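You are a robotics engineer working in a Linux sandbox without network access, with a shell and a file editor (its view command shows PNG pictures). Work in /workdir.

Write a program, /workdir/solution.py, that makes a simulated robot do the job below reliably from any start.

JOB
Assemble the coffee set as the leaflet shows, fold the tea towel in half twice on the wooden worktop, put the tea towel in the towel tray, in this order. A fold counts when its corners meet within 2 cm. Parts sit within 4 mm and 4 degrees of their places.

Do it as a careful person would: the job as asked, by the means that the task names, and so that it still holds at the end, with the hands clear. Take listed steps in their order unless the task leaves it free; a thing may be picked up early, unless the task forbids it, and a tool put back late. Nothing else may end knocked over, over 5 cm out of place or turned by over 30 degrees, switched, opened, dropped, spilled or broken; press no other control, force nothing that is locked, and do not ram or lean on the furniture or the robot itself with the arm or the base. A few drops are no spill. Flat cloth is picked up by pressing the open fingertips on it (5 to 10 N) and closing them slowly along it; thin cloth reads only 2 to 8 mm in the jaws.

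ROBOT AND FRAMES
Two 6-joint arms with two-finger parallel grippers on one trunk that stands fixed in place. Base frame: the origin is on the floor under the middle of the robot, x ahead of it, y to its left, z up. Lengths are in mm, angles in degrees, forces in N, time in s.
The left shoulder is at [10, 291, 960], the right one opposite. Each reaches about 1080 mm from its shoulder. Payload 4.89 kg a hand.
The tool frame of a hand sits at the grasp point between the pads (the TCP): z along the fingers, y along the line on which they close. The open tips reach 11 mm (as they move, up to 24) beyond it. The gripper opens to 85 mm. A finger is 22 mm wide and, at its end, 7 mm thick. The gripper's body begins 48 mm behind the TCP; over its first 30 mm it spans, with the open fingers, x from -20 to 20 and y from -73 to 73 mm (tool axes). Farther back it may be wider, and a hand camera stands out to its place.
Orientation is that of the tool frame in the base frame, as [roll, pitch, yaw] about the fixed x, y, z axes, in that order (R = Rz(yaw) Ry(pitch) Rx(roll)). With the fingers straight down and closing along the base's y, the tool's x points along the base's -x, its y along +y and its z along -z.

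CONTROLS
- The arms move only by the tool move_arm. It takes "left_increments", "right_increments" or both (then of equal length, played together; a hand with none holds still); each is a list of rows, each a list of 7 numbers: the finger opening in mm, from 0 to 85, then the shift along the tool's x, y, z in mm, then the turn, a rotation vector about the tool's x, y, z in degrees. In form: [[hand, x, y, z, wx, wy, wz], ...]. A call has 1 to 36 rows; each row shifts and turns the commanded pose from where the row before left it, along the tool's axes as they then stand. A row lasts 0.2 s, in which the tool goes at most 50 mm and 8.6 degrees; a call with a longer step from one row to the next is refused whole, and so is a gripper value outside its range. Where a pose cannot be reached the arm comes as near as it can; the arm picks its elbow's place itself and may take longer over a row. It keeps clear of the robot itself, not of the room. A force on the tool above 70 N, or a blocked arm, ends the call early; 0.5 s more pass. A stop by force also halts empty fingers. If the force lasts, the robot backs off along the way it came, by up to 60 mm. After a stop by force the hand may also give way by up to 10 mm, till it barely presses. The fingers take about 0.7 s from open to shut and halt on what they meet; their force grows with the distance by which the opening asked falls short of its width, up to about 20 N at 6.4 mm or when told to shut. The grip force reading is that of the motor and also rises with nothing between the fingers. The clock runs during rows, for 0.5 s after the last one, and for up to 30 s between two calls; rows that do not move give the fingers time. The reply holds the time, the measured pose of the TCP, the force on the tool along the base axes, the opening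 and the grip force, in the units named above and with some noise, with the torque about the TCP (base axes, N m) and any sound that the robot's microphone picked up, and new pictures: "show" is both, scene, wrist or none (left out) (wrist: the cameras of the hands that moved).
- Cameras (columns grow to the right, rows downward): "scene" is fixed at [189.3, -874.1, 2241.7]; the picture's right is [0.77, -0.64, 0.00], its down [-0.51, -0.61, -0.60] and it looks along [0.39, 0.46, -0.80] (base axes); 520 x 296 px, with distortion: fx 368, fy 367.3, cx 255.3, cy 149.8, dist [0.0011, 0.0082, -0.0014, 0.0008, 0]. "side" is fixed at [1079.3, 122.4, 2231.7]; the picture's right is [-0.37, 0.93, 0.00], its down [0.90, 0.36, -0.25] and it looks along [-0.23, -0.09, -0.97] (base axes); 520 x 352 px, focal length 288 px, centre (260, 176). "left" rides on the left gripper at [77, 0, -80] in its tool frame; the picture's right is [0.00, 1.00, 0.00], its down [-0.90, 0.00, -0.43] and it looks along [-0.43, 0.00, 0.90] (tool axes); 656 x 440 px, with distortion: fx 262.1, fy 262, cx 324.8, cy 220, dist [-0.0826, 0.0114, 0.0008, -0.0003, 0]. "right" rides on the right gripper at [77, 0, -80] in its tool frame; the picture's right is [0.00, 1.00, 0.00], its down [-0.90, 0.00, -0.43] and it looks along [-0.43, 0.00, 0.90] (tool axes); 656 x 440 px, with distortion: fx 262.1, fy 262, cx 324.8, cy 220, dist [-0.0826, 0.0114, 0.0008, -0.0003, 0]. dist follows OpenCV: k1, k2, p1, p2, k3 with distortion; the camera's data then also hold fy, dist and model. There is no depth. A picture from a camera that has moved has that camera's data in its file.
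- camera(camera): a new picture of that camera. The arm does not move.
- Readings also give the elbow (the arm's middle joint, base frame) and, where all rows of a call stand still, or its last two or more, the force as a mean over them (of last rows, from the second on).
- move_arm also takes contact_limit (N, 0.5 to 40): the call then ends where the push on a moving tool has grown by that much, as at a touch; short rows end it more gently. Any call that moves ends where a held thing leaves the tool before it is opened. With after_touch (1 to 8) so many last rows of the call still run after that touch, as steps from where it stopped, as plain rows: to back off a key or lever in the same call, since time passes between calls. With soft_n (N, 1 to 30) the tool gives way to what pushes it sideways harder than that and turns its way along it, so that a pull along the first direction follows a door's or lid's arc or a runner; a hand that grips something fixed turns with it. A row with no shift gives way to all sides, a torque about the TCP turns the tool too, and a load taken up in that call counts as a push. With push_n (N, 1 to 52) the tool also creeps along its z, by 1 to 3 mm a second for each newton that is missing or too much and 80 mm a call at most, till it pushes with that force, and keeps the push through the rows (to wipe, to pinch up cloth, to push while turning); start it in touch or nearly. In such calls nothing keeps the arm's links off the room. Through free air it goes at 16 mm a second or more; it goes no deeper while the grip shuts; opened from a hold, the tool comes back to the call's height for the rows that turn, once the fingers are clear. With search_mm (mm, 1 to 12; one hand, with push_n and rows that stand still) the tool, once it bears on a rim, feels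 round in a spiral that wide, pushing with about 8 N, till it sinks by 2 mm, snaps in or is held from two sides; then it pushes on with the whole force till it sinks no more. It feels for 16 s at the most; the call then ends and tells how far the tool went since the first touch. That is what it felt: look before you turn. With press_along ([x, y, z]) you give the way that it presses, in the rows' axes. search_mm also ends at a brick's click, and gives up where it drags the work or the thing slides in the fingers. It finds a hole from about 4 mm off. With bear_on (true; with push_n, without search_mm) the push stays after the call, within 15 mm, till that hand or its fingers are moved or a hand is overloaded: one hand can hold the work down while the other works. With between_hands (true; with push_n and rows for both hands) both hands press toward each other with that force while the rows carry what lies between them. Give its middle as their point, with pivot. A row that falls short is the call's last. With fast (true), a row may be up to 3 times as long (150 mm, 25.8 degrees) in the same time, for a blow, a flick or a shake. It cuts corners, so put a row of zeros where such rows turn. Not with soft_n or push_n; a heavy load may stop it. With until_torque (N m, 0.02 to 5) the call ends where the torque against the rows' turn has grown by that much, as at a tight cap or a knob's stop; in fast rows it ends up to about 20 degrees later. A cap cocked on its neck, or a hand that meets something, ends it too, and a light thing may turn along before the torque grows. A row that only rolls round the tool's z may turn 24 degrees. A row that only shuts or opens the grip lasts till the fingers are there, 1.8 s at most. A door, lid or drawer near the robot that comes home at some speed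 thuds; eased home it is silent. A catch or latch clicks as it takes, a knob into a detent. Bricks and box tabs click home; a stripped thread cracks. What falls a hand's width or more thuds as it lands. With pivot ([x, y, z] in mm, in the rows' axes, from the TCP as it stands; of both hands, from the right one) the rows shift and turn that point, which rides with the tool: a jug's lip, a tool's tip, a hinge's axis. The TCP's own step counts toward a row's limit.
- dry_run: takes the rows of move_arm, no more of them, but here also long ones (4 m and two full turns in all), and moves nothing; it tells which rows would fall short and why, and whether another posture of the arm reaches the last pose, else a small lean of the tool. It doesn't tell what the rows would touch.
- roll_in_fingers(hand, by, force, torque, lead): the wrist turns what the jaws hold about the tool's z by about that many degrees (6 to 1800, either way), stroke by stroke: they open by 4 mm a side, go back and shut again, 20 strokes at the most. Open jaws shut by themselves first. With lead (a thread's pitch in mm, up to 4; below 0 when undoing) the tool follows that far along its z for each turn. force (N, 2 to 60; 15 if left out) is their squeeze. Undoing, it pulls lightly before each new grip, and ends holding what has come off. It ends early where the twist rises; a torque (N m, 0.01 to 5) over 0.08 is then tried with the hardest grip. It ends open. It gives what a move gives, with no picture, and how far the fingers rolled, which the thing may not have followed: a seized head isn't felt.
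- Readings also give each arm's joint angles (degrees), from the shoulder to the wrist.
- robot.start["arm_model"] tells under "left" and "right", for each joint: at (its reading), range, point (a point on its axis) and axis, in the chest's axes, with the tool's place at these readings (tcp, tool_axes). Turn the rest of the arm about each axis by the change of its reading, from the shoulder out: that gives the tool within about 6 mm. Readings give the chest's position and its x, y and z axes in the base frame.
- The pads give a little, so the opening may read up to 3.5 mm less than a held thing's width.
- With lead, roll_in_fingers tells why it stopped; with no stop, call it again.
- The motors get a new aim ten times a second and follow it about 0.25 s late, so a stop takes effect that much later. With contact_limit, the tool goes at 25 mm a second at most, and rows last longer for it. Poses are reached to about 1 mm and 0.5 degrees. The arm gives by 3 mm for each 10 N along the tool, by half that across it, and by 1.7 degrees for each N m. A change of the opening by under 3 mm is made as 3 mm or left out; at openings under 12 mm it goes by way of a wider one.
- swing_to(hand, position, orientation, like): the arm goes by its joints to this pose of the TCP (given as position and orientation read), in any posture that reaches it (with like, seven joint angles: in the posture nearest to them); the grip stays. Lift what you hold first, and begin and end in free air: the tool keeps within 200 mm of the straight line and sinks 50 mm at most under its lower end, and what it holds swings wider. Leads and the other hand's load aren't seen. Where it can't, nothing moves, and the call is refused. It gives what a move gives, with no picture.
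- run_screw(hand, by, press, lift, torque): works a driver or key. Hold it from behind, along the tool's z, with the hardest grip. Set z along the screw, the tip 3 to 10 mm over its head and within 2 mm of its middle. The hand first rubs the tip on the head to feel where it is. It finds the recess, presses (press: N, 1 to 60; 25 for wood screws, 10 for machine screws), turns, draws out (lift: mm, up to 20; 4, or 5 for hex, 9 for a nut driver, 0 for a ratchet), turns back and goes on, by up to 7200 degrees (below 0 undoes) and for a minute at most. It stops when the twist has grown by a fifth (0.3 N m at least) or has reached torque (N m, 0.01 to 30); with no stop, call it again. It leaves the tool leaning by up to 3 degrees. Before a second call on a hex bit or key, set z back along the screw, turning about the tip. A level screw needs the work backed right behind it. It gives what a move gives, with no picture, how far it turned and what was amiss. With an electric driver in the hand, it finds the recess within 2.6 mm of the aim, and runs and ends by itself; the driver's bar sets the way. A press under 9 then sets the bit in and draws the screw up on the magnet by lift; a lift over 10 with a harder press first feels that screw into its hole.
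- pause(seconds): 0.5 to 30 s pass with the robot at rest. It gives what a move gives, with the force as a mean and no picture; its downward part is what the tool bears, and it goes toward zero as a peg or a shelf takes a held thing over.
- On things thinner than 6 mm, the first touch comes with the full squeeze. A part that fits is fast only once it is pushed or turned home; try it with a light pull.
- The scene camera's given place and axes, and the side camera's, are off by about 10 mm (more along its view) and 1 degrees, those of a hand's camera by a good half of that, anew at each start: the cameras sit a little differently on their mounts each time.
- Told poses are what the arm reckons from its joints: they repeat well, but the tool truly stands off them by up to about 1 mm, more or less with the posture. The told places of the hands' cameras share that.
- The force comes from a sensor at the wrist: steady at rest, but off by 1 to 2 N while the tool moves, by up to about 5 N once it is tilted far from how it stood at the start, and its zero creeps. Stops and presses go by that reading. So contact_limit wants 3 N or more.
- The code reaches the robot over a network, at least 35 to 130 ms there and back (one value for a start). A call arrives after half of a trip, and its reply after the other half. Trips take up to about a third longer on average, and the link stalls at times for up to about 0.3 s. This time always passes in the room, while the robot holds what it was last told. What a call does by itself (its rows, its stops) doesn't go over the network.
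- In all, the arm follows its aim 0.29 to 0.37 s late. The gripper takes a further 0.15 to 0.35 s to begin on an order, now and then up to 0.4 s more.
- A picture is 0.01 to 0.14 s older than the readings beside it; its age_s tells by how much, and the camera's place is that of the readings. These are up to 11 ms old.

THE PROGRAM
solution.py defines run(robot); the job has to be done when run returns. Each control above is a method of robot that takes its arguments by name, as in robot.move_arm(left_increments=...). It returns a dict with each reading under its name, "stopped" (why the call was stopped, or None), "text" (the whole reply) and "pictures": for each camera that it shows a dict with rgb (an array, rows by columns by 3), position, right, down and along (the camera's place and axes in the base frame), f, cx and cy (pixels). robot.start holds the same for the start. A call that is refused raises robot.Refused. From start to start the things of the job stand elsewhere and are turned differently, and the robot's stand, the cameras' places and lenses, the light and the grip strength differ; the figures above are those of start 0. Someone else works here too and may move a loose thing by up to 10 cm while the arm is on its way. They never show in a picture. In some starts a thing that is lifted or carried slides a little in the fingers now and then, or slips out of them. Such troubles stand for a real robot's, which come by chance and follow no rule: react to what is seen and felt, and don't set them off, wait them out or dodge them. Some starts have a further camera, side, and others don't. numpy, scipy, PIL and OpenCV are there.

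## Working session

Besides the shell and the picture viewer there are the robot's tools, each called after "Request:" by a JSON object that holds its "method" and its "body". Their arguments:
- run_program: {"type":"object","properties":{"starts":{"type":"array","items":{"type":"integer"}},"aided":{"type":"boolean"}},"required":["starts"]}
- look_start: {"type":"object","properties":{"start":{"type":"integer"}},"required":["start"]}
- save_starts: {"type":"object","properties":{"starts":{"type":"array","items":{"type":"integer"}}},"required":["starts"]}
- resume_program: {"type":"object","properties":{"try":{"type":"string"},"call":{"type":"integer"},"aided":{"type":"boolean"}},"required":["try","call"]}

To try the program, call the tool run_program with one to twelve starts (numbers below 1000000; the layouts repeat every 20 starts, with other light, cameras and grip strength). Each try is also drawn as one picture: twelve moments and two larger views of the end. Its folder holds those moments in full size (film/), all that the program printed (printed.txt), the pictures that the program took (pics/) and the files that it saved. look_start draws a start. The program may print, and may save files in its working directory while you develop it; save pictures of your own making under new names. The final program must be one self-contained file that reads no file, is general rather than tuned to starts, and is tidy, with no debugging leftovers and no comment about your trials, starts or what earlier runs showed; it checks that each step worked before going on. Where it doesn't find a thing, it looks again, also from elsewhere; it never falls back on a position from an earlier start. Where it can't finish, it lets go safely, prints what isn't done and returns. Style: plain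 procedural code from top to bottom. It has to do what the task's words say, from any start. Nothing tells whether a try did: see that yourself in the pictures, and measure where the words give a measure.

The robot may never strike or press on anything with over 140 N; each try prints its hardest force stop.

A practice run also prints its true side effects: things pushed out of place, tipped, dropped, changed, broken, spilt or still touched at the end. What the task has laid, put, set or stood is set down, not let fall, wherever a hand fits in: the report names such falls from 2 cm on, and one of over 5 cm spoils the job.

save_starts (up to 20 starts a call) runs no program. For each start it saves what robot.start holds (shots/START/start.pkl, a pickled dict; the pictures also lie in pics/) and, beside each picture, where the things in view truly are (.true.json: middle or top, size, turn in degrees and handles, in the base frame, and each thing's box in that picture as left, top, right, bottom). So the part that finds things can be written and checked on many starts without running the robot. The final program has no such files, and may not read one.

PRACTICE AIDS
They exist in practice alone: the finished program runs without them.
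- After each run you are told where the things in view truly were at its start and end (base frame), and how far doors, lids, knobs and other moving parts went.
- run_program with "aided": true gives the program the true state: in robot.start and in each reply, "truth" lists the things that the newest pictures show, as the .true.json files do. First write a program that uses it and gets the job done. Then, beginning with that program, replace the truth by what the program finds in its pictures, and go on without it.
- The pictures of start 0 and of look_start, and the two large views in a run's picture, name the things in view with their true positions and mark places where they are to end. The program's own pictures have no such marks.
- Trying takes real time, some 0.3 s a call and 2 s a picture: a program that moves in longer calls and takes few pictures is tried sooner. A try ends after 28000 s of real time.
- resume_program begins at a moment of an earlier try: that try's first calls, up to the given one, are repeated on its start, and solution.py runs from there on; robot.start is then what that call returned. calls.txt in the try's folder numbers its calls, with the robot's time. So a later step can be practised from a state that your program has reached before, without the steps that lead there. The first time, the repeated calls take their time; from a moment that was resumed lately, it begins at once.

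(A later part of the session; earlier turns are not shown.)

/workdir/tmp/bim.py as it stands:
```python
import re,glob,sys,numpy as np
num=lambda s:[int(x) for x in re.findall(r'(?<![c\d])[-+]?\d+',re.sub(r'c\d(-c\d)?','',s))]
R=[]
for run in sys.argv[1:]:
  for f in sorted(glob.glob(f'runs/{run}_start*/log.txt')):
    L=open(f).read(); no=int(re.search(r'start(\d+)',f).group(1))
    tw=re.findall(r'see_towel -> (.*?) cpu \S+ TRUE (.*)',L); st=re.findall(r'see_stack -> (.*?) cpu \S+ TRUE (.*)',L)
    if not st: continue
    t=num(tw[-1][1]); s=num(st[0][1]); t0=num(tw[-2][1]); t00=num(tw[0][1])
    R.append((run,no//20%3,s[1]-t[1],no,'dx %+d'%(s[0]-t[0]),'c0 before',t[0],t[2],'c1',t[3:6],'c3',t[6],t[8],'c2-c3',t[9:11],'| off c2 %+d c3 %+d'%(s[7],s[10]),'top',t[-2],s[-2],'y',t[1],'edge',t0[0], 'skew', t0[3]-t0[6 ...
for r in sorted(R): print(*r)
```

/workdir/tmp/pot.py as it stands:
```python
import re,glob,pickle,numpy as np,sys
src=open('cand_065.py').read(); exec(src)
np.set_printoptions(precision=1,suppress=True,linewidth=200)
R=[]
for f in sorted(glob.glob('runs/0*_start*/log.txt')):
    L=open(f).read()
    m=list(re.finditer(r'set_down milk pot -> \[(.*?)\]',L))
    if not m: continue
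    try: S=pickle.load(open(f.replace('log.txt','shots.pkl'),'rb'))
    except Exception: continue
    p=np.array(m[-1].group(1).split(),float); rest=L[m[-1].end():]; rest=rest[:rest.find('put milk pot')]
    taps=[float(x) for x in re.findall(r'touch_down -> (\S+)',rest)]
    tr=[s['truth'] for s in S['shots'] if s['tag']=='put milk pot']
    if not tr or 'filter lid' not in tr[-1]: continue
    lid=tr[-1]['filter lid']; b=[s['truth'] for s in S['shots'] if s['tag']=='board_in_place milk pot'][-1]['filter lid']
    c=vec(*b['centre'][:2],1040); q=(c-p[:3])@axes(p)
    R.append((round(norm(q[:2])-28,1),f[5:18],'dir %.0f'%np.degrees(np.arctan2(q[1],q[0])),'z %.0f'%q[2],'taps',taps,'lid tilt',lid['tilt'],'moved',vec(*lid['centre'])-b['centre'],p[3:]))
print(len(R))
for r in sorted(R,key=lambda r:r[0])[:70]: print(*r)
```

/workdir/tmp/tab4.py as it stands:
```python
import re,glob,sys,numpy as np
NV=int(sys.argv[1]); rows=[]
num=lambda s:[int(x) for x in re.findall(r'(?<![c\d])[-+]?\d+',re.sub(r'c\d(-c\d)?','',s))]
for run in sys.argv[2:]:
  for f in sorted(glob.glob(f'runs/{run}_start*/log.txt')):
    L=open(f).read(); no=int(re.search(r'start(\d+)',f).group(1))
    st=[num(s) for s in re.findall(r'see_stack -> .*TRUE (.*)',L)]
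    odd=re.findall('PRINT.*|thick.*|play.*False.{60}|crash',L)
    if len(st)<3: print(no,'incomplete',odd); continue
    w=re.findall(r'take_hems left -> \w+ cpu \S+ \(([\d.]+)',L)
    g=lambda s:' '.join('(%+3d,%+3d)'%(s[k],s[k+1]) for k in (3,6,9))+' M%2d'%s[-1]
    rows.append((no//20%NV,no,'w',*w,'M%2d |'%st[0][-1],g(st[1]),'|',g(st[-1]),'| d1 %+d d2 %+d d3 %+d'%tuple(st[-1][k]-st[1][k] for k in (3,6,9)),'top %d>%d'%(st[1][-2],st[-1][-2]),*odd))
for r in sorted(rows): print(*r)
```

Request:
{"method": "run_program", "body": {"starts": [2324,2334,2323,2332,2329,2331,2325,2337,2339,2330,2322,2328], "aided": true}}

```text
start 2324: the program ran to its end; ended at 332 s after 123 calls; force stops 0; side effects: none; picture: runs/070_start2324/film.png
truly, at the start (base frame, mm): serving board middle [862.0, -352.0, 916.0], turned 1.0 degrees; tasting glass middle [890.0, -250.0, 945.0], turned -90.0 degrees; filter saucer middle [842.0, -479.0, 919.0], turned -65.0 degrees; filter chamber middle [887.0, -138.0, 936.0], turned -100.0 degrees; filter press middle [650.0, -429.0, 930.0], turned -34.0 degrees; filter lid middle [696.0, -191.0, 924.0], turned 53.0 degrees; milk pot middle [673.0, -327.0, 932.0], turned -60.0 degrees; tea towel middle [870.0, 101.0, 911.0], its own corners [[712.0, -104.0, 911.0], [1013.0, -107.0, 911.0], [1022.0, 296.0, 911.0], [721.0, 298.0, 911.0]], 100% lying open; wooden worktop top [890.0, -9.0, 910.0], turned -90.0 degrees; towel tray top [819.0, 444.0, 914.0], turned -91.0 degrees
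truly, at the end (base frame, mm): serving board middle [862.0, -352.0, 916.0], turned 1.0 degrees; tasting glass middle [831.0, -352.0, 953.0], turned -90.0 degrees; filter saucer middle [830.0, -351.0, 991.0], turned -66.0 degrees; filter chamber middle [830.0, -351.0, 1015.0], turned -100.0 degrees; filter press middle [829.0, -351.0, 1013.0], turned -34.0 degrees; filter lid middle [829.0, -351.0, 1049.0], turned 53.0 degrees; milk pot middle [908.0, -351.0, 940.0], turned 150.0 degrees; tea towel middle [823.0, 447.0, 919.0], its own corners [[717.0, 515.0, 915.0], [725.0, 511.0, 926.0], [727.0, 519.0, 926.0], [737.0, 521.0, 933.0]], 27% lying open; wooden worktop top [890.0, -9.0, 910.0], turned -90.0 degrees; towel tray top [819.0, 444.0, 914.0], turned -91.0 degrees
truly, parts that move: second sink unit drawer slides from 0 (shut) to 475 (open) mm: 0 at the start, 0 to 0 on the way, 0 at the end; top sink unit drawer slides from 0 (shut) to 475 (open) mm: 0 at the start, 0 to 0 on the way, 0 at the end; third sink unit drawer slides from 0 (shut) to 475 (open) mm: 0 at the start, 0 to 0 on the way, 0 at the end; tap spout turns from 0 (shut) to 60 (open) degrees: 0 at the start, 0 to 0 on the way, 0 at the end; tap lever turns from 0 (shut) to 40 (open) degrees: 0 at the start, 0 to 0 on the way, 0 at the end

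start 2334: the program ran to its end; ended at 327 s after 121 calls; force stops 0; side effects: none; picture: runs/070_start2334/film.png
truly, at the start (base frame, mm): serving board middle [869.0, -322.0, 916.0], turned 18.0 degrees; tasting glass middle [921.0, -117.0, 945.0], turned -178.0 degrees; filter saucer middle [792.0, -478.0, 919.0], turned 9.0 degrees; filter chamber middle [743.0, -117.0, 936.0], turned -103.0 degrees; filter press middle [687.0, -474.0, 931.0], turned -75.0 degrees; filter lid middle [698.0, -381.0, 924.0], turned -99.0 degrees; milk pot middle [654.0, -306.0, 932.0], turned -29.0 degrees; tea towel middle [872.0, 142.0, 911.0], its own corners [[708.0, -58.0, 911.0], [1009.0, -69.0, 911.0], [1029.0, 333.0, 911.0], [728.0, 344.0, 911.0]], 100% lying open; wooden worktop top [890.0, 41.0, 910.0], turned -90.0 degrees; towel tray top [766.0, 503.0, 914.0], turned -95.0 degrees
truly, at the end (base frame, mm): serving board middle [869.0, -322.0, 916.0], turned 18.0 degrees; tasting glass middle [838.0, -332.0, 953.0], turned 172.0 degrees; filter saucer middle [839.0, -332.0, 991.0], turned 9.0 degrees; filter chamber middle [838.0, -332.0, 1015.0], turned -104.0 degrees; filter press middle [838.0, -332.0, 1013.0], turned -75.0 degrees; filter lid middle [838.0, -332.0, 1049.0], turned -99.0 degrees; milk pot middle [911.0, -307.0, 940.0], turned -159.0 degrees; tea towel middle [767.0, 501.0, 919.0], its own corners [[672.0, 581.0, 915.0], [679.0, 577.0, 924.0], [679.0, 585.0, 924.0], [687.0, 585.0, 930.0]], 27% lying open; wooden worktop top [890.0, 41.0, 910.0], turned -90.0 degrees; towel tray top [766.0, 503.0, 914.0], turned -95.0 degrees; towel tray middle [766.0, 503.0, 925.0], turned -95.0 degrees
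truly, parts that move: top sink unit drawer slides from 0 (shut) to 475 (open) mm: 0 at the start, 0 to 0 on the way, 0 at the end; second sink unit drawer slides from 0 (shut) to 475 (open) mm: 0 at the start, 0 to 0 on the way, 0 at the end; third sink unit drawer slides from 0 (shut) to 475 (open) mm: 0 at the start, 0 to 0 on the way, 0 at the end; tap spout turns from 0 (shut) to 60 (open) degrees: 0 at the start, 0 to 0 on the way, 0 at the end

start 2323: the program ran to its end; ended at 340 s after 125 calls; force stops 0; side effects: none; picture: runs/070_start2323/film.png
truly, at the start (base frame, mm): serving board middle [835.0, -463.0, 916.0], turned 2.0 degrees; tasting glass middle [868.0, -94.0, 945.0], turned 155.0 degrees; filter saucer middle [651.0, -368.0, 919.0], turned 98.0 degrees; filter chamber middle [810.0, -204.0, 936.0], turned -73.0 degrees; filter press middle [876.0, -298.0, 930.0], turned 118.0 degrees; filter lid middle [718.0, -151.0, 923.0], turned 35.0 degrees; milk pot middle [781.0, -290.0, 932.0], turned 107.0 degrees; tea towel middle [870.0, 151.0, 911.0], its own corners [[712.0, -54.0, 911.0], [1013.0, -57.0, 911.0], [1022.0, 346.0, 911.0], [721.0, 348.0, 911.0]], 100% lying open; wooden worktop top [890.0, 41.0, 910.0], turned -90.0 degrees; towel tray top [860.0, 504.0, 914.0], turned -86.0 degrees
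truly, at the end (base frame, mm): serving board middle [835.0, -463.0, 916.0], turned 2.0 degrees; tasting glass middle [802.0, -464.0, 953.0], turned 150.0 degrees; filter saucer middle [803.0, -464.0, 991.0], turned 96.0 degrees; filter chamber middle [803.0, -464.0, 1015.0], turned -87.0 degrees; filter press middle [803.0, -464.0, 1013.0], turned 118.0 degrees; filter lid middle [803.0, -464.0, 1049.0], turned 34.0 degrees; milk pot middle [882.0, -462.0, 940.0], turned -33.0 degrees; tea towel middle [866.0, 503.0, 919.0], its own corners [[760.0, 568.0, 915.0], [767.0, 561.0, 926.0], [763.0, 567.0, 925.0], [766.0, 561.0, 930.0]], 26% lying open; wooden worktop top [890.0, 41.0, 910.0], turned -90.0 degrees; towel tray top [860.0, 504.0, 914.0], turned -86.0 degrees
truly, parts that move: top sink unit drawer slides from 0 (shut) to 475 (open) mm: 0 at the start, 0 to 0 on the way, 0 at the end; second sink unit drawer slides from 0 (shut) to 475 (open) mm: 0 at the start, 0 to 0 on the way, 0 at the end; third sink unit drawer slides from 0 (shut) to 475 (open) mm: 0 at the start, 0 to 0 on the way, 0 at the end; tap lever turns from 0 (shut) to 40 (open) degrees: 0 at the start, 0 to 0 on the way, 0 at the end; tap spout turns from 0 (shut) to 60 (open) degrees: 0 at the start, 0 to 0 on the way, 0 at the end

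start 2332: the program ran to its end; ended at 334 s after 121 calls; force stops 0; side effects: none; picture: runs/070_start2332/film.png
truly, at the start (base frame, mm): serving board middle [812.0, -280.0, 916.0], turned 22.0 degrees; tasting glass middle [778.0, -41.0, 945.0], turned 89.0 degrees; filter saucer middle [865.0, -449.0, 919.0], turned -113.0 degrees; filter chamber middle [740.0, -156.0, 936.0], turned -129.0 degrees; filter press middle [654.0, -181.0, 930.0], turned 64.0 degrees; filter lid middle [668.0, -410.0, 923.0], turned -143.0 degrees; milk pot middle [867.0, -163.0, 932.0], turned -107.0 degrees; tea towel middle [870.0, 201.0, 911.0], its own corners [[712.0, -4.0, 911.0], [1013.0, -7.0, 911.0], [1022.0, 396.0, 911.0], [721.0, 398.0, 911.0]], 100% lying open; wooden worktop top [890.0, 91.0, 910.0], turned -90.0 degrees; towel tray top [817.0, 559.0, 914.0], turned -90.0 degrees
truly, at the end (base frame, mm): serving board middle [812.0, -280.0, 916.0], turned 22.0 degrees; tasting glass middle [782.0, -292.0, 953.0], turned 89.0 degrees; filter saucer middle [781.0, -291.0, 991.0], turned -112.0 degrees; filter chamber middle [782.0, -291.0, 1015.0], turned -129.0 degrees; filter press middle [782.0, -291.0, 1013.0], turned 64.0 degrees; filter lid middle [781.0, -291.0, 1049.0], turned -144.0 degrees; milk pot middle [853.0, -262.0, 940.0], turned 102.0 degrees; tea towel middle [817.0, 561.0, 919.0], its own corners [[711.0, 629.0, 915.0], [717.0, 624.0, 926.0], [720.0, 633.0, 926.0], [728.0, 631.0, 933.0]], 26% lying open; wooden worktop top [890.0, 91.0, 910.0], turned -90.0 degrees; towel tray top [817.0, 559.0, 914.0], turned -90.0 degrees
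truly, parts that move: top sink unit drawer slides from 0 (shut) to 475 (open) mm: 0 at the start, 0 to 0 on the way, 0 at the end; second sink unit drawer slides from 0 (shut) to 475 (open) mm: 0 at the start, 0 to 0 on the way, 0 at the end; third sink unit drawer slides from 0 (shut) to 475 (open) mm: 0 at the start, 0 to 0 on the way, 0 at the end; tap lever turns from 0 (shut) to 40 (open) degrees: 0 at the start, 0 to 0 on the way, 0 at the end; tap spout turns from 0 (shut) to 60 (open) degrees: 0 at the start, 0 to 0 on the way, 0 at the end

start 2329: the program ran to its end; ended at 408 s after 152 calls; force stops 0; side effects: none; picture: runs/070_start2329/film.png
truly, at the start (base frame, mm): serving board middle [855.0, -398.0, 916.0], turned 175.0 degrees; tasting glass middle [760.0, -509.0, 945.0], turned -176.0 degrees; filter saucer middle [895.0, -539.0, 919.0], turned -87.0 degrees; filter chamber middle [901.0, -257.0, 936.0], turned 9.0 degrees; filter press middle [717.0, -391.0, 930.0], turned 162.0 degrees; filter lid middle [714.0, -83.0, 923.0], turned -3.0 degrees; milk pot middle [715.0, -301.0, 932.0], turned 67.0 degrees; tea towel middle [920.0, 101.0, 911.0], its own corners [[762.0, -104.0, 911.0], [1063.0, -107.0, 911.0], [1072.0, 296.0, 911.0], [771.0, 298.0, 911.0]], 100% lying open; wooden worktop top [940.0, -9.0, 910.0], turned -90.0 degrees; towel tray top [811.0, 447.0, 914.0], turned -91.0 degrees
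truly, at the end (base frame, mm): serving board middle [855.0, -398.0, 916.0], turned 175.0 degrees; tasting glass middle [888.0, -398.0, 953.0], turned -174.0 degrees; filter saucer middle [888.0, -399.0, 991.0], turned -85.0 degrees; filter chamber middle [887.0, -399.0, 1015.0], turned 9.0 degrees; filter press middle [887.0, -399.0, 1013.0], turned 163.0 degrees; filter lid middle [887.0, -399.0, 1049.0], turned -3.0 degrees; milk pot middle [809.0, -393.0, 940.0], turned 68.0 degrees; tea towel middle [808.0, 450.0, 919.0], its own corners [[717.0, 514.0, 915.0], [719.0, 518.0, 919.0], [701.0, 525.0, 915.0], [712.0, 521.0, 925.0]], 28% lying open; wooden worktop top [940.0, -9.0, 910.0], turned -90.0 degrees; towel tray top [811.0, 447.0, 914.0], turned -91.0 degrees; towel tray middle [811.0, 447.0, 925.0], turned -91.0 degrees
truly, parts that move: top sink unit drawer slides from 0 (shut) to 475 (open) mm: 0 at the start, 0 to 0 on the way, 0 at the end; second sink unit drawer slides from 0 (shut) to 475 (open) mm: 0 at the start, 0 to 0 on the way, 0 at the end

start 2331: the program ran to its end; ended at 326 s after 123 calls; force stops 0; side effects: none; picture: runs/070_start2331/film.png
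truly, at the start (base frame, mm): serving board middle [774.0, -339.0, 916.0], turned 169.0 degrees; tasting glass middle [921.0, -200.0, 945.0], turned 66.0 degrees; filter saucer middle [703.0, -496.0, 919.0], turned -11.0 degrees; filter chamber middle [835.0, -170.0, 936.0], turned -16.0 degrees; filter press middle [745.0, -215.0, 931.0], turned 178.0 degrees; filter lid middle [911.0, -497.0, 923.0], turned -114.0 degrees; milk pot middle [920.0, -386.0, 932.0], turned 10.0 degrees; tea towel middle [920.0, 101.0, 911.0], its own corners [[762.0, -104.0, 911.0], [1063.0, -107.0, 911.0], [1072.0, 296.0, 911.0], [771.0, 298.0, 911.0]], 100% lying open; wooden worktop top [940.0, -9.0, 910.0], turned -90.0 degrees; towel tray top [885.0, 462.0, 914.0], turned -90.0 degrees
truly, at the end (base frame, mm): serving board middle [774.0, -339.0, 916.0], turned 169.0 degrees; tasting glass middle [808.0, -344.0, 953.0], turned 65.0 degrees; filter saucer middle [807.0, -345.0, 991.0], turned -10.0 degrees; filter chamber middle [807.0, -345.0, 1015.0], turned -15.0 degrees; filter press middle [806.0, -345.0, 1013.0], turned 178.0 degrees; filter lid middle [806.0, -344.0, 1049.0], turned -114.0 degrees; milk pot middle [728.0, -330.0, 940.0], turned -89.0 degrees; tea towel middle [680.0, 88.0, 913.0], its own corners [[609.0, -118.0, 901.0], [645.0, -116.0, 921.0], [640.0, 283.0, 916.0], [611.0, 284.0, 910.0]], 47% lying open; wooden worktop top [940.0, -9.0, 910.0], turned -90.0 degrees; towel tray top [885.0, 462.0, 914.0], turned -90.0 degrees
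truly, parts that move: top sink unit drawer slides from 0 (shut) to 475 (open) mm: 0 at the start, 0 to 0 on the way, 0 at the end; second sink unit drawer slides from 0 (shut) to 475 (open) mm: 0 at the start, 0 to 0 on the way, 0 at the end

start 2325: the program ran to its end; ended at 342 s after 133 calls; force stops 0; side effects: none; picture: runs/070_start2325/film.png
truly, at the start (base frame, mm): serving board middle [729.0, -168.0, 916.0], turned 91.0 degrees; tasting glass middle [831.0, -256.0, 945.0], turned -168.0 degrees; filter saucer middle [742.0, -406.0, 919.0], turned 61.0 degrees; filter chamber middle [880.0, -356.0, 936.0], turned 9.0 degrees; filter press middle [879.0, -472.0, 930.0], turned 14.0 degrees; filter lid middle [631.0, -369.0, 923.0], turned -136.0 degrees; milk pot middle [641.0, -143.0, 932.0], turned 74.0 degrees; tea towel middle [870.0, 151.0, 911.0], its own corners [[712.0, -54.0, 911.0], [1013.0, -57.0, 911.0], [1022.0, 346.0, 911.0], [721.0, 348.0, 911.0]], 100% lying open; wooden worktop top [890.0, 41.0, 910.0], turned -90.0 degrees; towel tray top [758.0, 507.0, 914.0], turned -96.0 degrees
truly, at the end (base frame, mm): serving board middle [729.0, -168.0, 916.0], turned 91.0 degrees; tasting glass middle [729.0, -201.0, 953.0], turned -169.0 degrees; filter saucer middle [728.0, -201.0, 991.0], turned 65.0 degrees; filter chamber middle [729.0, -202.0, 1015.0], turned 9.0 degrees; filter press middle [728.0, -202.0, 1013.0], turned 14.0 degrees; filter lid middle [728.0, -202.0, 1049.0], turned -137.0 degrees; milk pot middle [729.0, -121.0, 940.0], turned -16.0 degrees; tea towel middle [760.0, 510.0, 919.0], its own corners [[663.0, 591.0, 915.0], [667.0, 583.0, 927.0], [672.0, 591.0, 928.0], [677.0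, 587.0, 933.0]], 26% lying open; wooden worktop top [890.0, 41.0, 910.0], turned -90.0 degrees; towel tray top [758.0, 507.0, 914.0], turned -96.0 degrees; towel tray middle [758.0, 507.0, 925.0], turned -96.0 degrees
truly, parts that move: top sink unit drawer slides from 0 (shut) to 475 (open) mm: 0 at the start, 0 to 0 on the way, 0 at the end; second sink unit drawer slides from 0 (shut) to 475 (open) mm: 0 at the start, 0 to 0 on the way, 0 at the end

start 2337: the program ran to its end; ended at 320 s after 121 calls; force stops 0; side effects: none; picture: runs/070_start2337/film.png
truly, at the start (base frame, mm): serving board middle [713.0, -225.0, 916.0], turned 112.0 degrees; tasting glass middle [886.0, -93.0, 945.0], turned -61.0 degrees; filter saucer middle [901.0, -411.0, 919.0], turned 68.0 degrees; filter chamber middle [842.0, -212.0, 936.0], turned -152.0 degrees; filter press middle [685.0, -405.0, 931.0], turned 130.0 degrees; filter lid middle [778.0, -366.0, 923.0], turned -103.0 degrees; milk pot middle [779.0, -64.0, 932.0], turned -175.0 degrees; tea towel middle [874.0, 191.0, 911.0], its own corners [[723.0, -19.0, 911.0], [1024.0, -11.0, 911.0], [1019.0, 391.0, 911.0], [717.0, 384.0, 911.0]], 100% lying open; wooden worktop top [890.0, 91.0, 910.0], turned -90.0 degrees; towel tray top [765.0, 560.0, 914.0], turned -92.0 degrees
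truly, at the end (base frame, mm): serving board middle [713.0, -225.0, 916.0], turned 112.0 degrees; tasting glass middle [726.0, -256.0, 953.0], turned -61.0 degrees; filter saucer middle [726.0, -257.0, 991.0], turned 67.0 degrees; filter chamber middle [726.0, -256.0, 1015.0], turned -151.0 degrees; filter press middle [725.0, -256.0, 1013.0], turned 131.0 degrees; filter lid middle [726.0, -257.0, 1049.0], turned -103.0 degrees; milk pot middle [695.0, -183.0, 940.0], turned 155.0 degrees; tea towel middle [771.0, 567.0, 918.0], its own corners [[663.0, 634.0, 915.0], [667.0, 627.0, 926.0], [668.0, 630.0, 926.0], [679.0, 633.0, 930.0]], 26% lying open; wooden worktop top [890.0, 91.0, 910.0], turned -90.0 degrees; towel tray top [765.0, 560.0, 914.0], turned -92.0 degrees; towel tray middle [765.0, 560.0, 925.0], turned -92.0 degrees
truly, parts that move: top sink unit drawer slides from 0 (shut) to 475 (open) mm: 0 at the start, 0 to 0 on the way, 0 at the end; second sink unit drawer slides from 0 (shut) to 475 (open) mm: 0 at the start, 0 to 0 on the way, 0 at the end; third sink unit drawer slides from 0 (shut) to 475 (open) mm: 0 at the start, 0 to 0 on the way, 0 at the end; tap spout turns from 0 (shut) to 60 (open) degrees: 0 at the start, 0 to 0 on the way, 0 at the end

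start 2339: the program ran to its end; ended at 341 s after 123 calls; force stops 0; side effects: none; picture: runs/070_start2339/film.png
truly, at the start (base frame, mm): serving board middle [785.0, -225.0, 916.0], turned -90.0 degrees; tasting glass middle [671.0, -168.0, 945.0], turned 29.0 degrees; filter saucer middle [747.0, -374.0, 919.0], turned 93.0 degrees; filter chamber middle [635.0, -273.0, 936.0], turned 112.0 degrees; filter press middle [911.0, -156.0, 930.0], turned 97.0 degrees; filter lid middle [894.0, -321.0, 923.0], turned -162.0 degrees; milk pot middle [837.0, -81.0, 932.0], turned -76.0 degrees; tea towel middle [910.0, 237.0, 911.0], its own corners [[749.0, 34.0, 911.0], [1050.0, 28.0, 911.0], [1064.0, 430.0, 911.0], [763.0, 437.0, 911.0]], 100% lying open; wooden worktop top [890.0, 141.0, 910.0], turned -90.0 degrees; towel tray top [797.0, 598.0, 914.0], turned -93.0 degrees; towel tray middle [797.0, 598.0, 925.0], turned -93.0 degrees
truly, at the end (base frame, mm): serving board middle [785.0, -225.0, 916.0], turned -90.0 degrees; tasting glass middle [785.0, -190.0, 953.0], turned 30.0 degrees; filter saucer middle [784.0, -191.0, 991.0], turned 72.0 degrees; filter chamber middle [784.0, -191.0, 1015.0], turned 112.0 degrees; filter press middle [784.0, -192.0, 1013.0], turned 127.0 degrees; filter lid middle [785.0, -191.0, 1049.0], turned -162.0 degrees; milk pot middle [785.0, -272.0, 940.0], turned 64.0 degrees; tea towel middle [800.0, 601.0, 919.0], its own corners [[702.0, 679.0, 915.0], [708.0, 674.0, 926.0], [707.0, 678.0, 928.0], [714.0, 677.0, 931.0]], 26% lying open; wooden worktop top [890.0, 141.0, 910.0], turned -90.0 degrees; towel tray top [797.0, 598.0, 914.0], turned -93.0 degrees
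truly, parts that move: top sink unit drawer slides from 0 (shut) to 475 (open) mm: 0 at the start, 0 to 0 on the way, 0 at the end; second sink unit drawer slides from 0 (shut) to 475 (open) mm: 0 at the start, 0 to 0 on the way, 0 at the end; third sink unit drawer slides from 0 (shut) to 475 (open) mm: 0 at the start, 0 to 0 on the way, 0 at the end; tap spout turns from 0 (shut) to 60 (open) degrees: 0 at the start, 0 to 0 on the way, 0 at the end

start 2330: the program ran to its end; ended at 394 s after 148 calls; force stops 0; side effects: none; picture: runs/070_start2330/film.png
truly, at the start (base frame, mm): serving board middle [695.0, -313.0, 916.0], turned -161.0 degrees; tasting glass middle [918.0, -99.0, 945.0], turned 82.0 degrees; filter saucer middle [846.0, -463.0, 919.0], turned 39.0 degrees; filter chamber middle [758.0, -105.0, 936.0], turned 95.0 degrees; filter press middle [634.0, -61.0, 930.0], turned -71.0 degrees; filter lid middle [658.0, -443.0, 923.0], turned 42.0 degrees; milk pot middle [921.0, -305.0, 932.0], turned 145.0 degrees; tea towel middle [870.0, 151.0, 911.0], its own corners [[712.0, -54.0, 911.0], [1013.0, -57.0, 911.0], [1022.0, 346.0, 911.0], [721.0, 348.0, 911.0]], 100% lying open; wooden worktop top [890.0, 41.0, 910.0], turned -90.0 degrees; towel tray top [801.0, 493.0, 914.0], turned -91.0 degrees
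truly, at the end (base frame, mm): serving board middle [695.0, -313.0, 916.0], turned -161.0 degrees; tasting glass middle [727.0, -304.0, 953.0], turned 81.0 degrees; filter saucer middle [727.0, -304.0, 991.0], turned 39.0 degrees; filter chamber middle [726.0, -304.0, 1016.0], turned 89.0 degrees; filter press middle [726.0, -304.0, 1013.0], turned -74.0 degrees; filter lid middle [726.0, -303.0, 1049.0], turned 41.0 degrees; milk pot middle [652.0, -329.0, 940.0], turned 165.0 degrees; tea towel middle [796.0, 492.0, 919.0], its own corners [[698.0, 561.0, 916.0], [712.0, 562.0, 925.0], [694.0, 567.0, 921.0], [705.0, 568.0, 930.0]], 27% lying open; wooden worktop top [890.0, 41.0, 910.0], turned -90.0 degrees; towel tray top [801.0, 493.0, 914.0], turned -91.0 degrees; towel tray middle [801.0, 493.0, 925.0], turned -91.0 degrees
truly, parts that move: top sink unit drawer slides from 0 (shut) to 475 (open) mm: 0 at the start, 0 to 0 on the way, 0 at the end; second sink unit drawer slides from 0 (shut) to 475 (open) mm: 0 at the start, 0 to 0 on the way, 0 at the end; third sink unit drawer slides from 0 (shut) to 475 (open) mm: 0 at the start, 0 to 0 on the way, 0 at the end; tap spout turns from 0 (shut) to 60 (open) degrees: 0 at the start, 0 to 0 on the way, 0 at the end

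start 2322: the program ran to its end; ended at 357 s after 135 calls; force stops 0; side effects: none; picture: runs/070_start2322/film.png
truly, at the start (base frame, mm): serving board middle [737.0, -395.0, 916.0], turned -85.0 degrees; tasting glass middle [905.0, -456.0, 945.0], turned 89.0 degrees; filter saucer middle [837.0, -570.0, 919.0], turned -160.0 degrees; filter chamber middle [891.0, -311.0, 936.0], turned -90.0 degrees; filter press middle [638.0, -535.0, 930.0], turned -180.0 degrees; filter lid middle [624.0, -246.0, 923.0], turned 11.0 degrees; milk pot middle [862.0, -215.0, 932.0], turned -155.0 degrees; tea towel middle [817.0, 44.0, 911.0], its own corners [[659.0, -161.0, 911.0], [961.0, -163.0, 911.0], [968.0, 240.0, 911.0], [667.0, 241.0, 911.0]], 100% lying open; wooden worktop top [890.0, -59.0, 910.0], turned -90.0 degrees; towel tray top [803.0, 401.0, 914.0], turned -89.0 degrees
truly, at the end (base frame, mm): serving board middle [737.0, -395.0, 916.0], turned -85.0 degrees; tasting glass middle [735.0, -362.0, 953.0], turned 89.0 degrees; filter saucer middle [736.0, -362.0, 991.0], turned -161.0 degrees; filter chamber middle [735.0, -362.0, 1016.0], turned -90.0 degrees; filter press middle [735.0, -363.0, 1013.0], turned -180.0 degrees; filter lid middle [735.0, -362.0, 1049.0], turned 11.0 degrees; milk pot middle [741.0, -442.0, 940.0], turned -66.0 degrees; tea towel middle [802.0, 400.0, 919.0], its own corners [[708.0, 474.0, 915.0], [714.0, 470.0, 925.0], [701.0, 474.0, 924.0], [708.0, 474.0, 931.0]], 27% lying open; wooden worktop top [890.0, -59.0, 910.0], turned -90.0 degrees; towel tray top [803.0, 401.0, 914.0], turned -89.0 degrees; towel tray middle [803.0, 401.0, 925.0], turned -89.0 degrees
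truly, parts that move: top sink unit drawer slides from 0 (shut) to 475 (open) mm: 0 at the start, 0 to 0 on the way, 0 at the end; tap spout turns from 0 (shut) to 60 (open) degrees: 0 at the start, 0 to 0 on the way, 0 at the end; second sink unit drawer slides from 0 (shut) to 475 (open) mm: 0 at the start, 0 to 0 on the way, 0 at the end; third sink unit drawer slides from 0 (shut) to 475 (open) mm: 0 at the start, 0 to 0 on the way, 0 at the end

start 2328: the program ran to its end; ended at 327 s after 121 calls; force stops 0; side effects: none; picture: runs/070_start2328/film.png
truly, at the start (base frame, mm): serving board middle [720.0, -336.0, 916.0], turned -104.0 degrees; tasting glass middle [823.0, -106.0, 945.0], turned -80.0 degrees; filter saucer middle [891.0, -313.0, 919.0], turned 146.0 degrees; filter chamber middle [715.0, -121.0, 936.0], turned -63.0 degrees; filter press middle [844.0, -462.0, 930.0], turned 3.0 degrees; filter lid middle [711.0, -478.0, 924.0], turned -116.0 degrees; milk pot middle [610.0, -330.0, 932.0], turned 122.0 degrees; tea towel middle [866.0, 135.0, 911.0], its own corners [[708.0, -71.0, 911.0], [1009.0, -71.0, 915.0], [1017.0, 331.0, 911.0], [716.0, 332.0, 911.0]], 100% lying open; wooden worktop top [890.0, 41.0, 910.0], turned -90.0 degrees; towel tray top [751.0, 505.0, 914.0], turned -90.0 degrees
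truly, at the end (base frame, mm): serving board middle [720.0, -336.0, 916.0], turned -104.0 degrees; tasting glass middle [728.0, -305.0, 953.0], turned -80.0 degrees; filter saucer middle [728.0, -306.0, 991.0], turned 147.0 degrees; filter chamber middle [728.0, -305.0, 1015.0], turned -63.0 degrees; filter press middle [728.0, -305.0, 1013.0], turned 3.0 degrees; filter lid middle [728.0, -306.0, 1049.0], turned -117.0 degrees; milk pot middle [709.0, -382.0, 940.0], turned -168.0 degrees; tea towel middle [754.0, 503.0, 918.0], its own corners [[657.0, 581.0, 915.0], [662.0, 576.0, 926.0], [656.0, 576.0, 927.0], [661.0, 574.0, 930.0]], 26% lying open; wooden worktop top [890.0, 41.0, 910.0], turned -90.0 degrees; towel tray top [751.0, 505.0, 914.0], turned -90.0 degrees; towel tray middle [751.0, 505.0, 925.0], turned -90.0 degrees
truly, parts that move: top sink unit drawer slides from 0 (shut) to 475 (open) mm: 0 at the start, 0 to 0 on the way, 0 at the end; second sink unit drawer slides from 0 (shut) to 475 (open) mm: 0 at the start, 0 to 0 on the way, 0 at the end; third sink unit drawer slides from 0 (shut) to 475 (open) mm: 0 at the start, 0 to 0 on the way, 0 at the end
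```

```bash
cd /workdir; python3 tmp/tab4.py 1 070 | cut -c1-250; python3 tmp/bim.py 070; python3 tmp/pot.py | grep 070_; sed -i 's/\[:70\]/[:400]/' tmp/pot.py; python3 tmp/pot.py | grep 070_ | cut -c1-150; for s in 2331 2329; do echo == $s; sed -n '/put milk pot/,$p' runs/070_start$s/log.txt | cut -c1-330; done
```

```text
2331 incomplete ['PRINT Not done: fold the tea towel, put the tea towel in the tray (the second fold was not made).']
0 2322 w 2.5 3.2 M16 | ( +2, -5) (-14, -1) (-11, -5) M16 | ( +6, -4) ( -7, +0) ( +0, +0) M14 | d1 +4 d2 +7 d3 +11 top 22>23
0 2323 w 3.6 M 8 | ( +1, -9) ( -5, -2) ( -5,-10) M11 | ( +7, -7) ( +3, -1) ( +6, -7) M10 | d1 +6 d2 +8 d3 +11 top 23>27
0 2324 w 3.5 M13 | ( +5, -6) ( +5, +3) (+10, +4) M11 | ( +8, -4) (+10, +4) (+20, +6) M21 | d1 +3 d2 +5 d3 +10 top 20>23
0 2325 w 4.0 M 9 | ( +2, -9) ( +2, -1) ( +4, -6) M 9 | ( +4, -8) ( +9, +0) (+14, -4) M15 | d1 +2 d2 +7 d3 +10 top 20>24
0 2328 w 3.6 M11 | ( +2, -7) ( -7, -6) ( -7,-11) M13 | ( +5, -5) ( -1, -5) ( +4, -7) M 8 | d1 +3 d2 +6 d3 +11 top 22>24
0 2329 w 2.4 2.9 3.2 M17 | ( +2, +4) (-12,+12) ( -7, +5) M17 | ( +2, +4) (-16,+11) ( -5, +7) M19 | d1 +0 d2 -4 d3 +2 top 24>31
0 2330 w 2.4 3.7 M18 | ( +2, -3) (-16, +2) (-10, -3) M19 | (+14, +1) ( -4, +6) ( +7, +7) M19 | d1 +12 d2 +12 d3 +17 top 23>24 play set_down filter chamber False stopped in row 5 (right hand): the held thing left the tool
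0 2332 w 3.6 M 9 | ( +4, -6) ( +1, +4) ( +5, -1) M10 | ( +6, -5) ( +9, +4) (+17, +2) M17 | d1 +2 d2 +8 d3 +12 top 25>27
0 2334 w 3.4 M 9 | ( +4, -6) ( +1, +3) ( +3, +0) M 9 | ( +7, -4) ( +7, +4) (+15, +4) M16 | d1 +3 d2 +6 d3 +12 top 20>22
0 2337 w 4.0 M 7 | ( +5, -9) ( +6, -3) ( +9, -5) M10 | ( +4, -7) ( +5, -4) (+16, -1) M16 | d1 -1 d2 -1 d3 +7 top 20>23
0 2339 w 3.6 M 6 | ( +4, -6) ( -1, -3) ( +2, -5) M 7 | ( +6, -5) ( +5, -1) (+12, -2) M12 | d1 +2 d2 +6 d3 +10 top 20>23
070 2 -13 2337 dx +9 c0 before -16 -15 c1 [3, 4, 4] c3 -13 -5 c2-c3 [-1, 0] | off c2 +6 c3 +7 top 16 20 y -104 edge 560 skew 1
070 2 -6 2324 dx +3 c0 before -13 -5 c1 [10, 4, 10] c3 -15 -5 c2-c3 [-3, 0] | off c2 +5 c3 +9 top 16 19 y -114 edge 562 skew 2
070 2 -4 2325 dx +3 c0 before -12 -3 c1 [10, 4, 12] c3 -14 -2 c2-c3 [-2, -2] | off c2 +3 c3 +3 top 16 20 y -56 edge 561 skew 3
070 2 -2 2323 dx +4 c0 before -14 -10 c1 [9, 1, 9] c3 -12 -2 c2-c3 [-5, -3] | off c2 -4 c3 -5 top 15 25 y -113 edge 561 skew 1
070 2 -2 2332 dx +1 c0 before -11 -3 c1 [10, 3, 11] c3 -15 -6 c2-c3 [-3, 1] | off c2 +2 c3 +3 top 16 26 y -112 edge 560 skew 5
070 2 -2 2339 dx +4 c0 before -11 -10 c1 [2, 3, 6] c3 -14 -9 c2-c3 [-4, 0] | off c2 -1 c3 +1 top 16 20 y -65 edge 561 skew 3
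070 2 1 2334 dx +2 c0 before -12 -7 c1 [10, 3, 9] c3 -14 -5 c2-c3 [-2, -1] | off c2 +1 c3 +1 top 16 20 y -112 edge 560 skew 3
070 2 3 2328 dx +2 c0 before -15 -12 c1 [4, 2, 7] c3 -13 -1 c2-c3 [-2, -2] | off c2 -7 c3 -8 top 16 26 y -110 edge 562 skew 2
070 2 4 2329 dx +7 c0 before -11 -9 c1 [0, 2, 5] c3 -11 -4 c2-c3 [-9, -1] | off c2 -12 c3 -8 top 15 26 y -113 edge 611 skew 3
070 2 5 2330 dx +3 c0 before -13 -9 c1 [4, 2, 7] c3 -12 -2 c2-c3 [-5, -1] | off c2 -15 c3 -10 top 16 26 y -112 edge 561 skew 1
070 2 6 2322 dx +3 c0 before -14 -10 c1 [7, 2, 8] c3 -12 -1 c2-c3 [-2, -3] | off c2 -15 c3 -12 top 16 27 y -162 edge 561 skew 0
47.6 070_start2334 dir -147 z -97 taps [0.3] lid tilt 0 moved [0. 0. 0.] [   1.3    1.5 -130. ]
51.0 070_start2324 dir -151 z -94 taps [-0.3] lid tilt 0 moved [0. 0. 0.] [   0.    0. -150.]
47.6 070_start2334 dir -147 z -97 taps [0.3] lid tilt 0 moved [0. 0. 0.] [   1.3    1.5 -130. ]
51.0 070_start2324 dir -151 z -94 taps [-0.3] lid tilt 0 moved [0. 0. 0.] [   0.    0. -150.]
61.2 070_start2337 dir -147 z -103 taps [0.19] lid tilt 0 moved [0. 0. 0.] [  5.2  -3.  -30. ]
62.8 070_start2323 dir -147 z -100 taps [-0.01] lid tilt 0 moved [0. 0. 0.] [  -6.1   -5.1 -140. ]
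64.6 070_start2332 dir 179 z -97 taps [-0.21] lid tilt 0 moved [0. 0. 0.] [  -7.5   -2.7 -160. ]
64.9 070_start2330 dir -179 z -97 taps [0.11] lid tilt 0 moved [0. 0. 0.] [ 7.5  2.7 20. ]
65.0 070_start2322 dir 176 z -98 taps [0.19] lid tilt 0 moved [0. 0. 0.] [ 0.  8. 90.]
65.0 070_start2329 dir -176 z -98 taps [-0.12] lid tilt 0 moved [0. 0. 0.] [8. 0. 0.]
67.5 070_start2325 dir -179 z -98 taps [-0.0] lid tilt 0 moved [0. 0. 0.] [  0.  -8. -90.]
67.8 070_start2339 dir 180 z -97 taps [0.31] lid tilt 0 moved [0. 0. 0.] [ 0.  8. 90.]
68.0 070_start2328 dir 176 z -95 taps [0.0] lid tilt 0 moved [0. 0. 0.] [ 3.4  9.4 70. ]
68.5 070_start2331 dir -179 z -94 taps [-0.19] lid tilt 0 moved [0. 0. 0.] [  9.8  -1.7 -10. ]
== 2331
 157.6 # put milk pot -> True cpu 0.1 
 162.4 # see_towel -> (761,-101) (989,-96) (989,298) (771,299) cpu 0.2 TRUE (762,-104,1) (1063,-107,1) (1072,296,1) (771,298,1)
 177.7 # see_towel -> (611,-106) (895,-105) (894,295) (609,291) cpu 0.2 TRUE (611,-113,-24) (897,-108,1) (895,295,1) (606,289,-23)
 192.9 # pinch [left,right] 36 -> True cpu 0.0 [2.0, 1.5]
 198.1 # carry -> True cpu 0.0 
 207.0 # see_towel -> (611,-106) (751,-104) (752,299) (614,290) cpu 0.2 TRUE c0(-13,-112,-8) c1(+32,+2,15) c3(-10,289,1) c2-c3(+29,+0,7) top 22 MAX 32
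 218.4   play take_hems right True None ('right', '[622.5 276.  913.2  88.1   0.3  90.1]', 'to', '[622. 276. 913.  88.   0.  90.]', 'F', [2.7, 7.2, 3.0], 'w', 50.3)
 220.8 # take_hems right -> False cpu 0.0 (1.5, '')
 233.7 # fold_sideways -> False cpu 0.1 
 237.4 # see_towel -> (611,-105) (750,-103) (752,299) (614,290) cpu 0.2 TRUE c0(-13,-112,-8) c1(+30,+2,16) c3(-10,289,1) c2-c3(+29,+0,6) top 22 MAX 30
 249.9 # see_towel -> (609,-112) (749,-108) (750,295) (612,285) cpu 0.2 TRUE c0(-15,-117,-9) c1(+30,+2,16) c3(-12,285,1) c2-c3(+29,-1,6) top 22 MAX 30
 261.4   play take_hems right True None ('right', '[623.2 271.8 912.9  88.2   0.3  89.9]', 'to', '[622.  271.1 913.   88.    0.   90. ]', 'F', [3.0, 7.2, 3.0], 'w', 50.3)
 263.8 # take_hems right -> False cpu 0.0 (1.5, '')
 276.7 # fold_sideways -> False cpu 0.1 
 280.5 # see_towel -> (610,-110) (749,-108) (750,295) (611,285) cpu 0.2 TRUE c0(-14,-117,-9) c1(+32,+2,14) c3(-12,285,1) c2-c3(+29,-1,6) top 22 MAX 32
 294.5 # see_towel -> (609,-113) (749,-110) (750,294) (612,284) cpu 0.2 TRUE c0(-15,-118,-9) c1(+34,+2,13) c3(-13,284,0) c2-c3(+30,-1,6) top 21 MAX 34
 305.9   play take_hems right True None ('right', '[622.4 270.7 913.   88.   -0.   90.2]', 'to', '[622.  270.5 913.   88.    0.   90. ]', 'F', [3.9, 6.1, 3.4], 'w', 50.0)
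 308.0 # take_hems right -> False cpu 0.0 (1.5, '')
 321.1 # fold_sideways -> False cpu 0.1 
 321.1 # PRINT Not done: fold the tea towel, put the tea towel in the tray (the second fold was not made).
 325.5 # over
== 2329
 153.2 # put milk pot -> True cpu 0.1 
 158.3 # see_towel -> (761,-102) (1011,-97) (1011,297) (770,299) cpu 0.2 TRUE (762,-104,1) (1063,-107,1) (1072,296,1) (771,298,1)
 173.5 # see_towel -> (610,-106) (894,-104) (892,296) (608,293) cpu 0.2 TRUE (611,-112,-25) (896,-107,1) (893,297,1) (607,289,-26)
 188.5 # pinch [left,right] 36 -> True cpu 0.0 [1.9, 1.9]
 193.7 # carry -> True cpu 0.0 
 202.9 # see_towel -> (609,-105) (750,-105) (749,300) (600,286) cpu 0.2 TRUE c0(-11,-113,-9) c1(+0,+2,5) c3(-11,288,-4) c2-c3(-9,-1,3) top 15 MAX 9
 214.2   play take_hems right True None ('right', '[621.4 273.1 913.4  88.2   0.2  90.1]', 'to', '[621.  272.5 913.   88.    0.   90. ]', 'F', [3.8, -2.6, 1.4], 'w', 49.9)
 216.2 # take_hems right -> True cpu 0.0 (2.4, '')
 222.6 # pinch [left] 24 -> False cpu 0.0 [0.0]
 228.4 # pinch [left] 24 -> True cpu 0.0 [2.4]
 236.0 # carry -> True cpu 0.0 
 248.6 # fold_sideways -> True cpu 0.2 
 254.4 # see_stack -> (600,-118) (749,-112) (745,92) (594,76) cpu 0.1 TRUE c0(-4,-109,-4) c1(-5,+1,4) c2(-12,-12,-2) c3(-5,-8,8) top 26 MAX 17
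 272.0 # see_tray -> None cpu 0.0 ('[809.7 447.7 910. ]', '-0.6', [811.0, 447.0, 925.0], -91.0)
 277.4 # see_stack -> (657,-59) (865,-61) (855,100) (652,86) cpu 0.1 TRUE c0(43,71,1) c1(+2,+4,6) c2(-12,+12,1) c3(-7,+5,11) top 24 MAX 17
 296.7   play take_hems left True None ('left', '[621.1  25.8 913.9  76.   -0.  -90. ]', 'to', '[621.   25.7 913.   76.    0.  -90. ]', 'F', [-0.6, 0.8, 1.7], 'w', 66.4)
 299.1 # take_hems left -> False cpu 0.0 (2.4, 'TRUE c0(-7,71,-1) c1(+1,+4,6) c2(-13,+11,0) c3(-7,+4,13) top 20 MAX 17')
 310.1 # see_tray -> None cpu 0.0 ('[809.3 447.5 910. ]', '-0.9', [811.0, 447.0, 925.0], -91.0)
 315.2 # see_stack -> (616,-71) (815,-61) (804,99) (601,86) cpu 0.1 TRUE c0(-7,71,-1) c1(+0,+4,5) c2(-13,+12,-1) c3(-7,+5,9) top 19 MAX 18
 332.9   play take_hems left True None ('left', '[621.5  20.  913.1  76.   -0.  -89.9]', 'to', '[621.   19.5 913.   76.    0.  -90. ]', 'F', [-0.7, 0.5, 0.8], 'w', 66.4)
 335.3 # take_hems left -> False cpu 0.0 (2.9, 'TRUE c0(-13,70,-1) c1(+1,+4,6) c2(-13,+9,-1) c3(-7,+6,11) top 19 MAX 16')
 346.3 # see_tray -> None cpu 0.1 ('[809.4 447.3 910. ]', '-1.0', [811.0, 447.0, 925.0], -91.0)
 351.5 # see_stack -> (617,-71) (810,-61) (799,99) (597,85) cpu 0.2 TRUE c0(-13,71,-3) c1(+1,+4,3) c2(-12,+11,-4) c3(-7,+5,6) top 19 MAX 16
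 369.2   play take_hems left True None ('left', '[621.3  18.6 913.   75.9  -0.3 -90.2]', 'to', '[621.   18.9 913.   76.    0.  -90. ]', 'F', [-0.8, 1.1, 0.4], 'w', 66.4)
 371.6 # take_hems left -> True cpu 0.0 (3.2, 'TRUE c0(-15,69,-8) c1(-1,+4,-3) c2(-11,+7,-16) c3(-10,+7,4) top 19 MAX 13')
 393.6   play  True None ('left', '[734.  461.4 930.1  29.9  -0.6 -90.9]', 'to', '[734.6 460.6 930.   30.   -0.5 -91. ]', 'F', [0.3, -0.6, 0.7], 'w', 3.2)
 405.6 # see_stack -> (704,376) (909,374) (901,544) (700,528) cpu 0.1 TRUE c0(94,514,5) c1(+2,+4,9) c2(-16,+11,5) c3(-5,+7,15) top 31 MAX 19
 405.6 # is_in_tray -> True cpu 0.2 ([811.0, 447.0, 925.0], [808.0, 450.0, 919.0])
 408.5 # over
```

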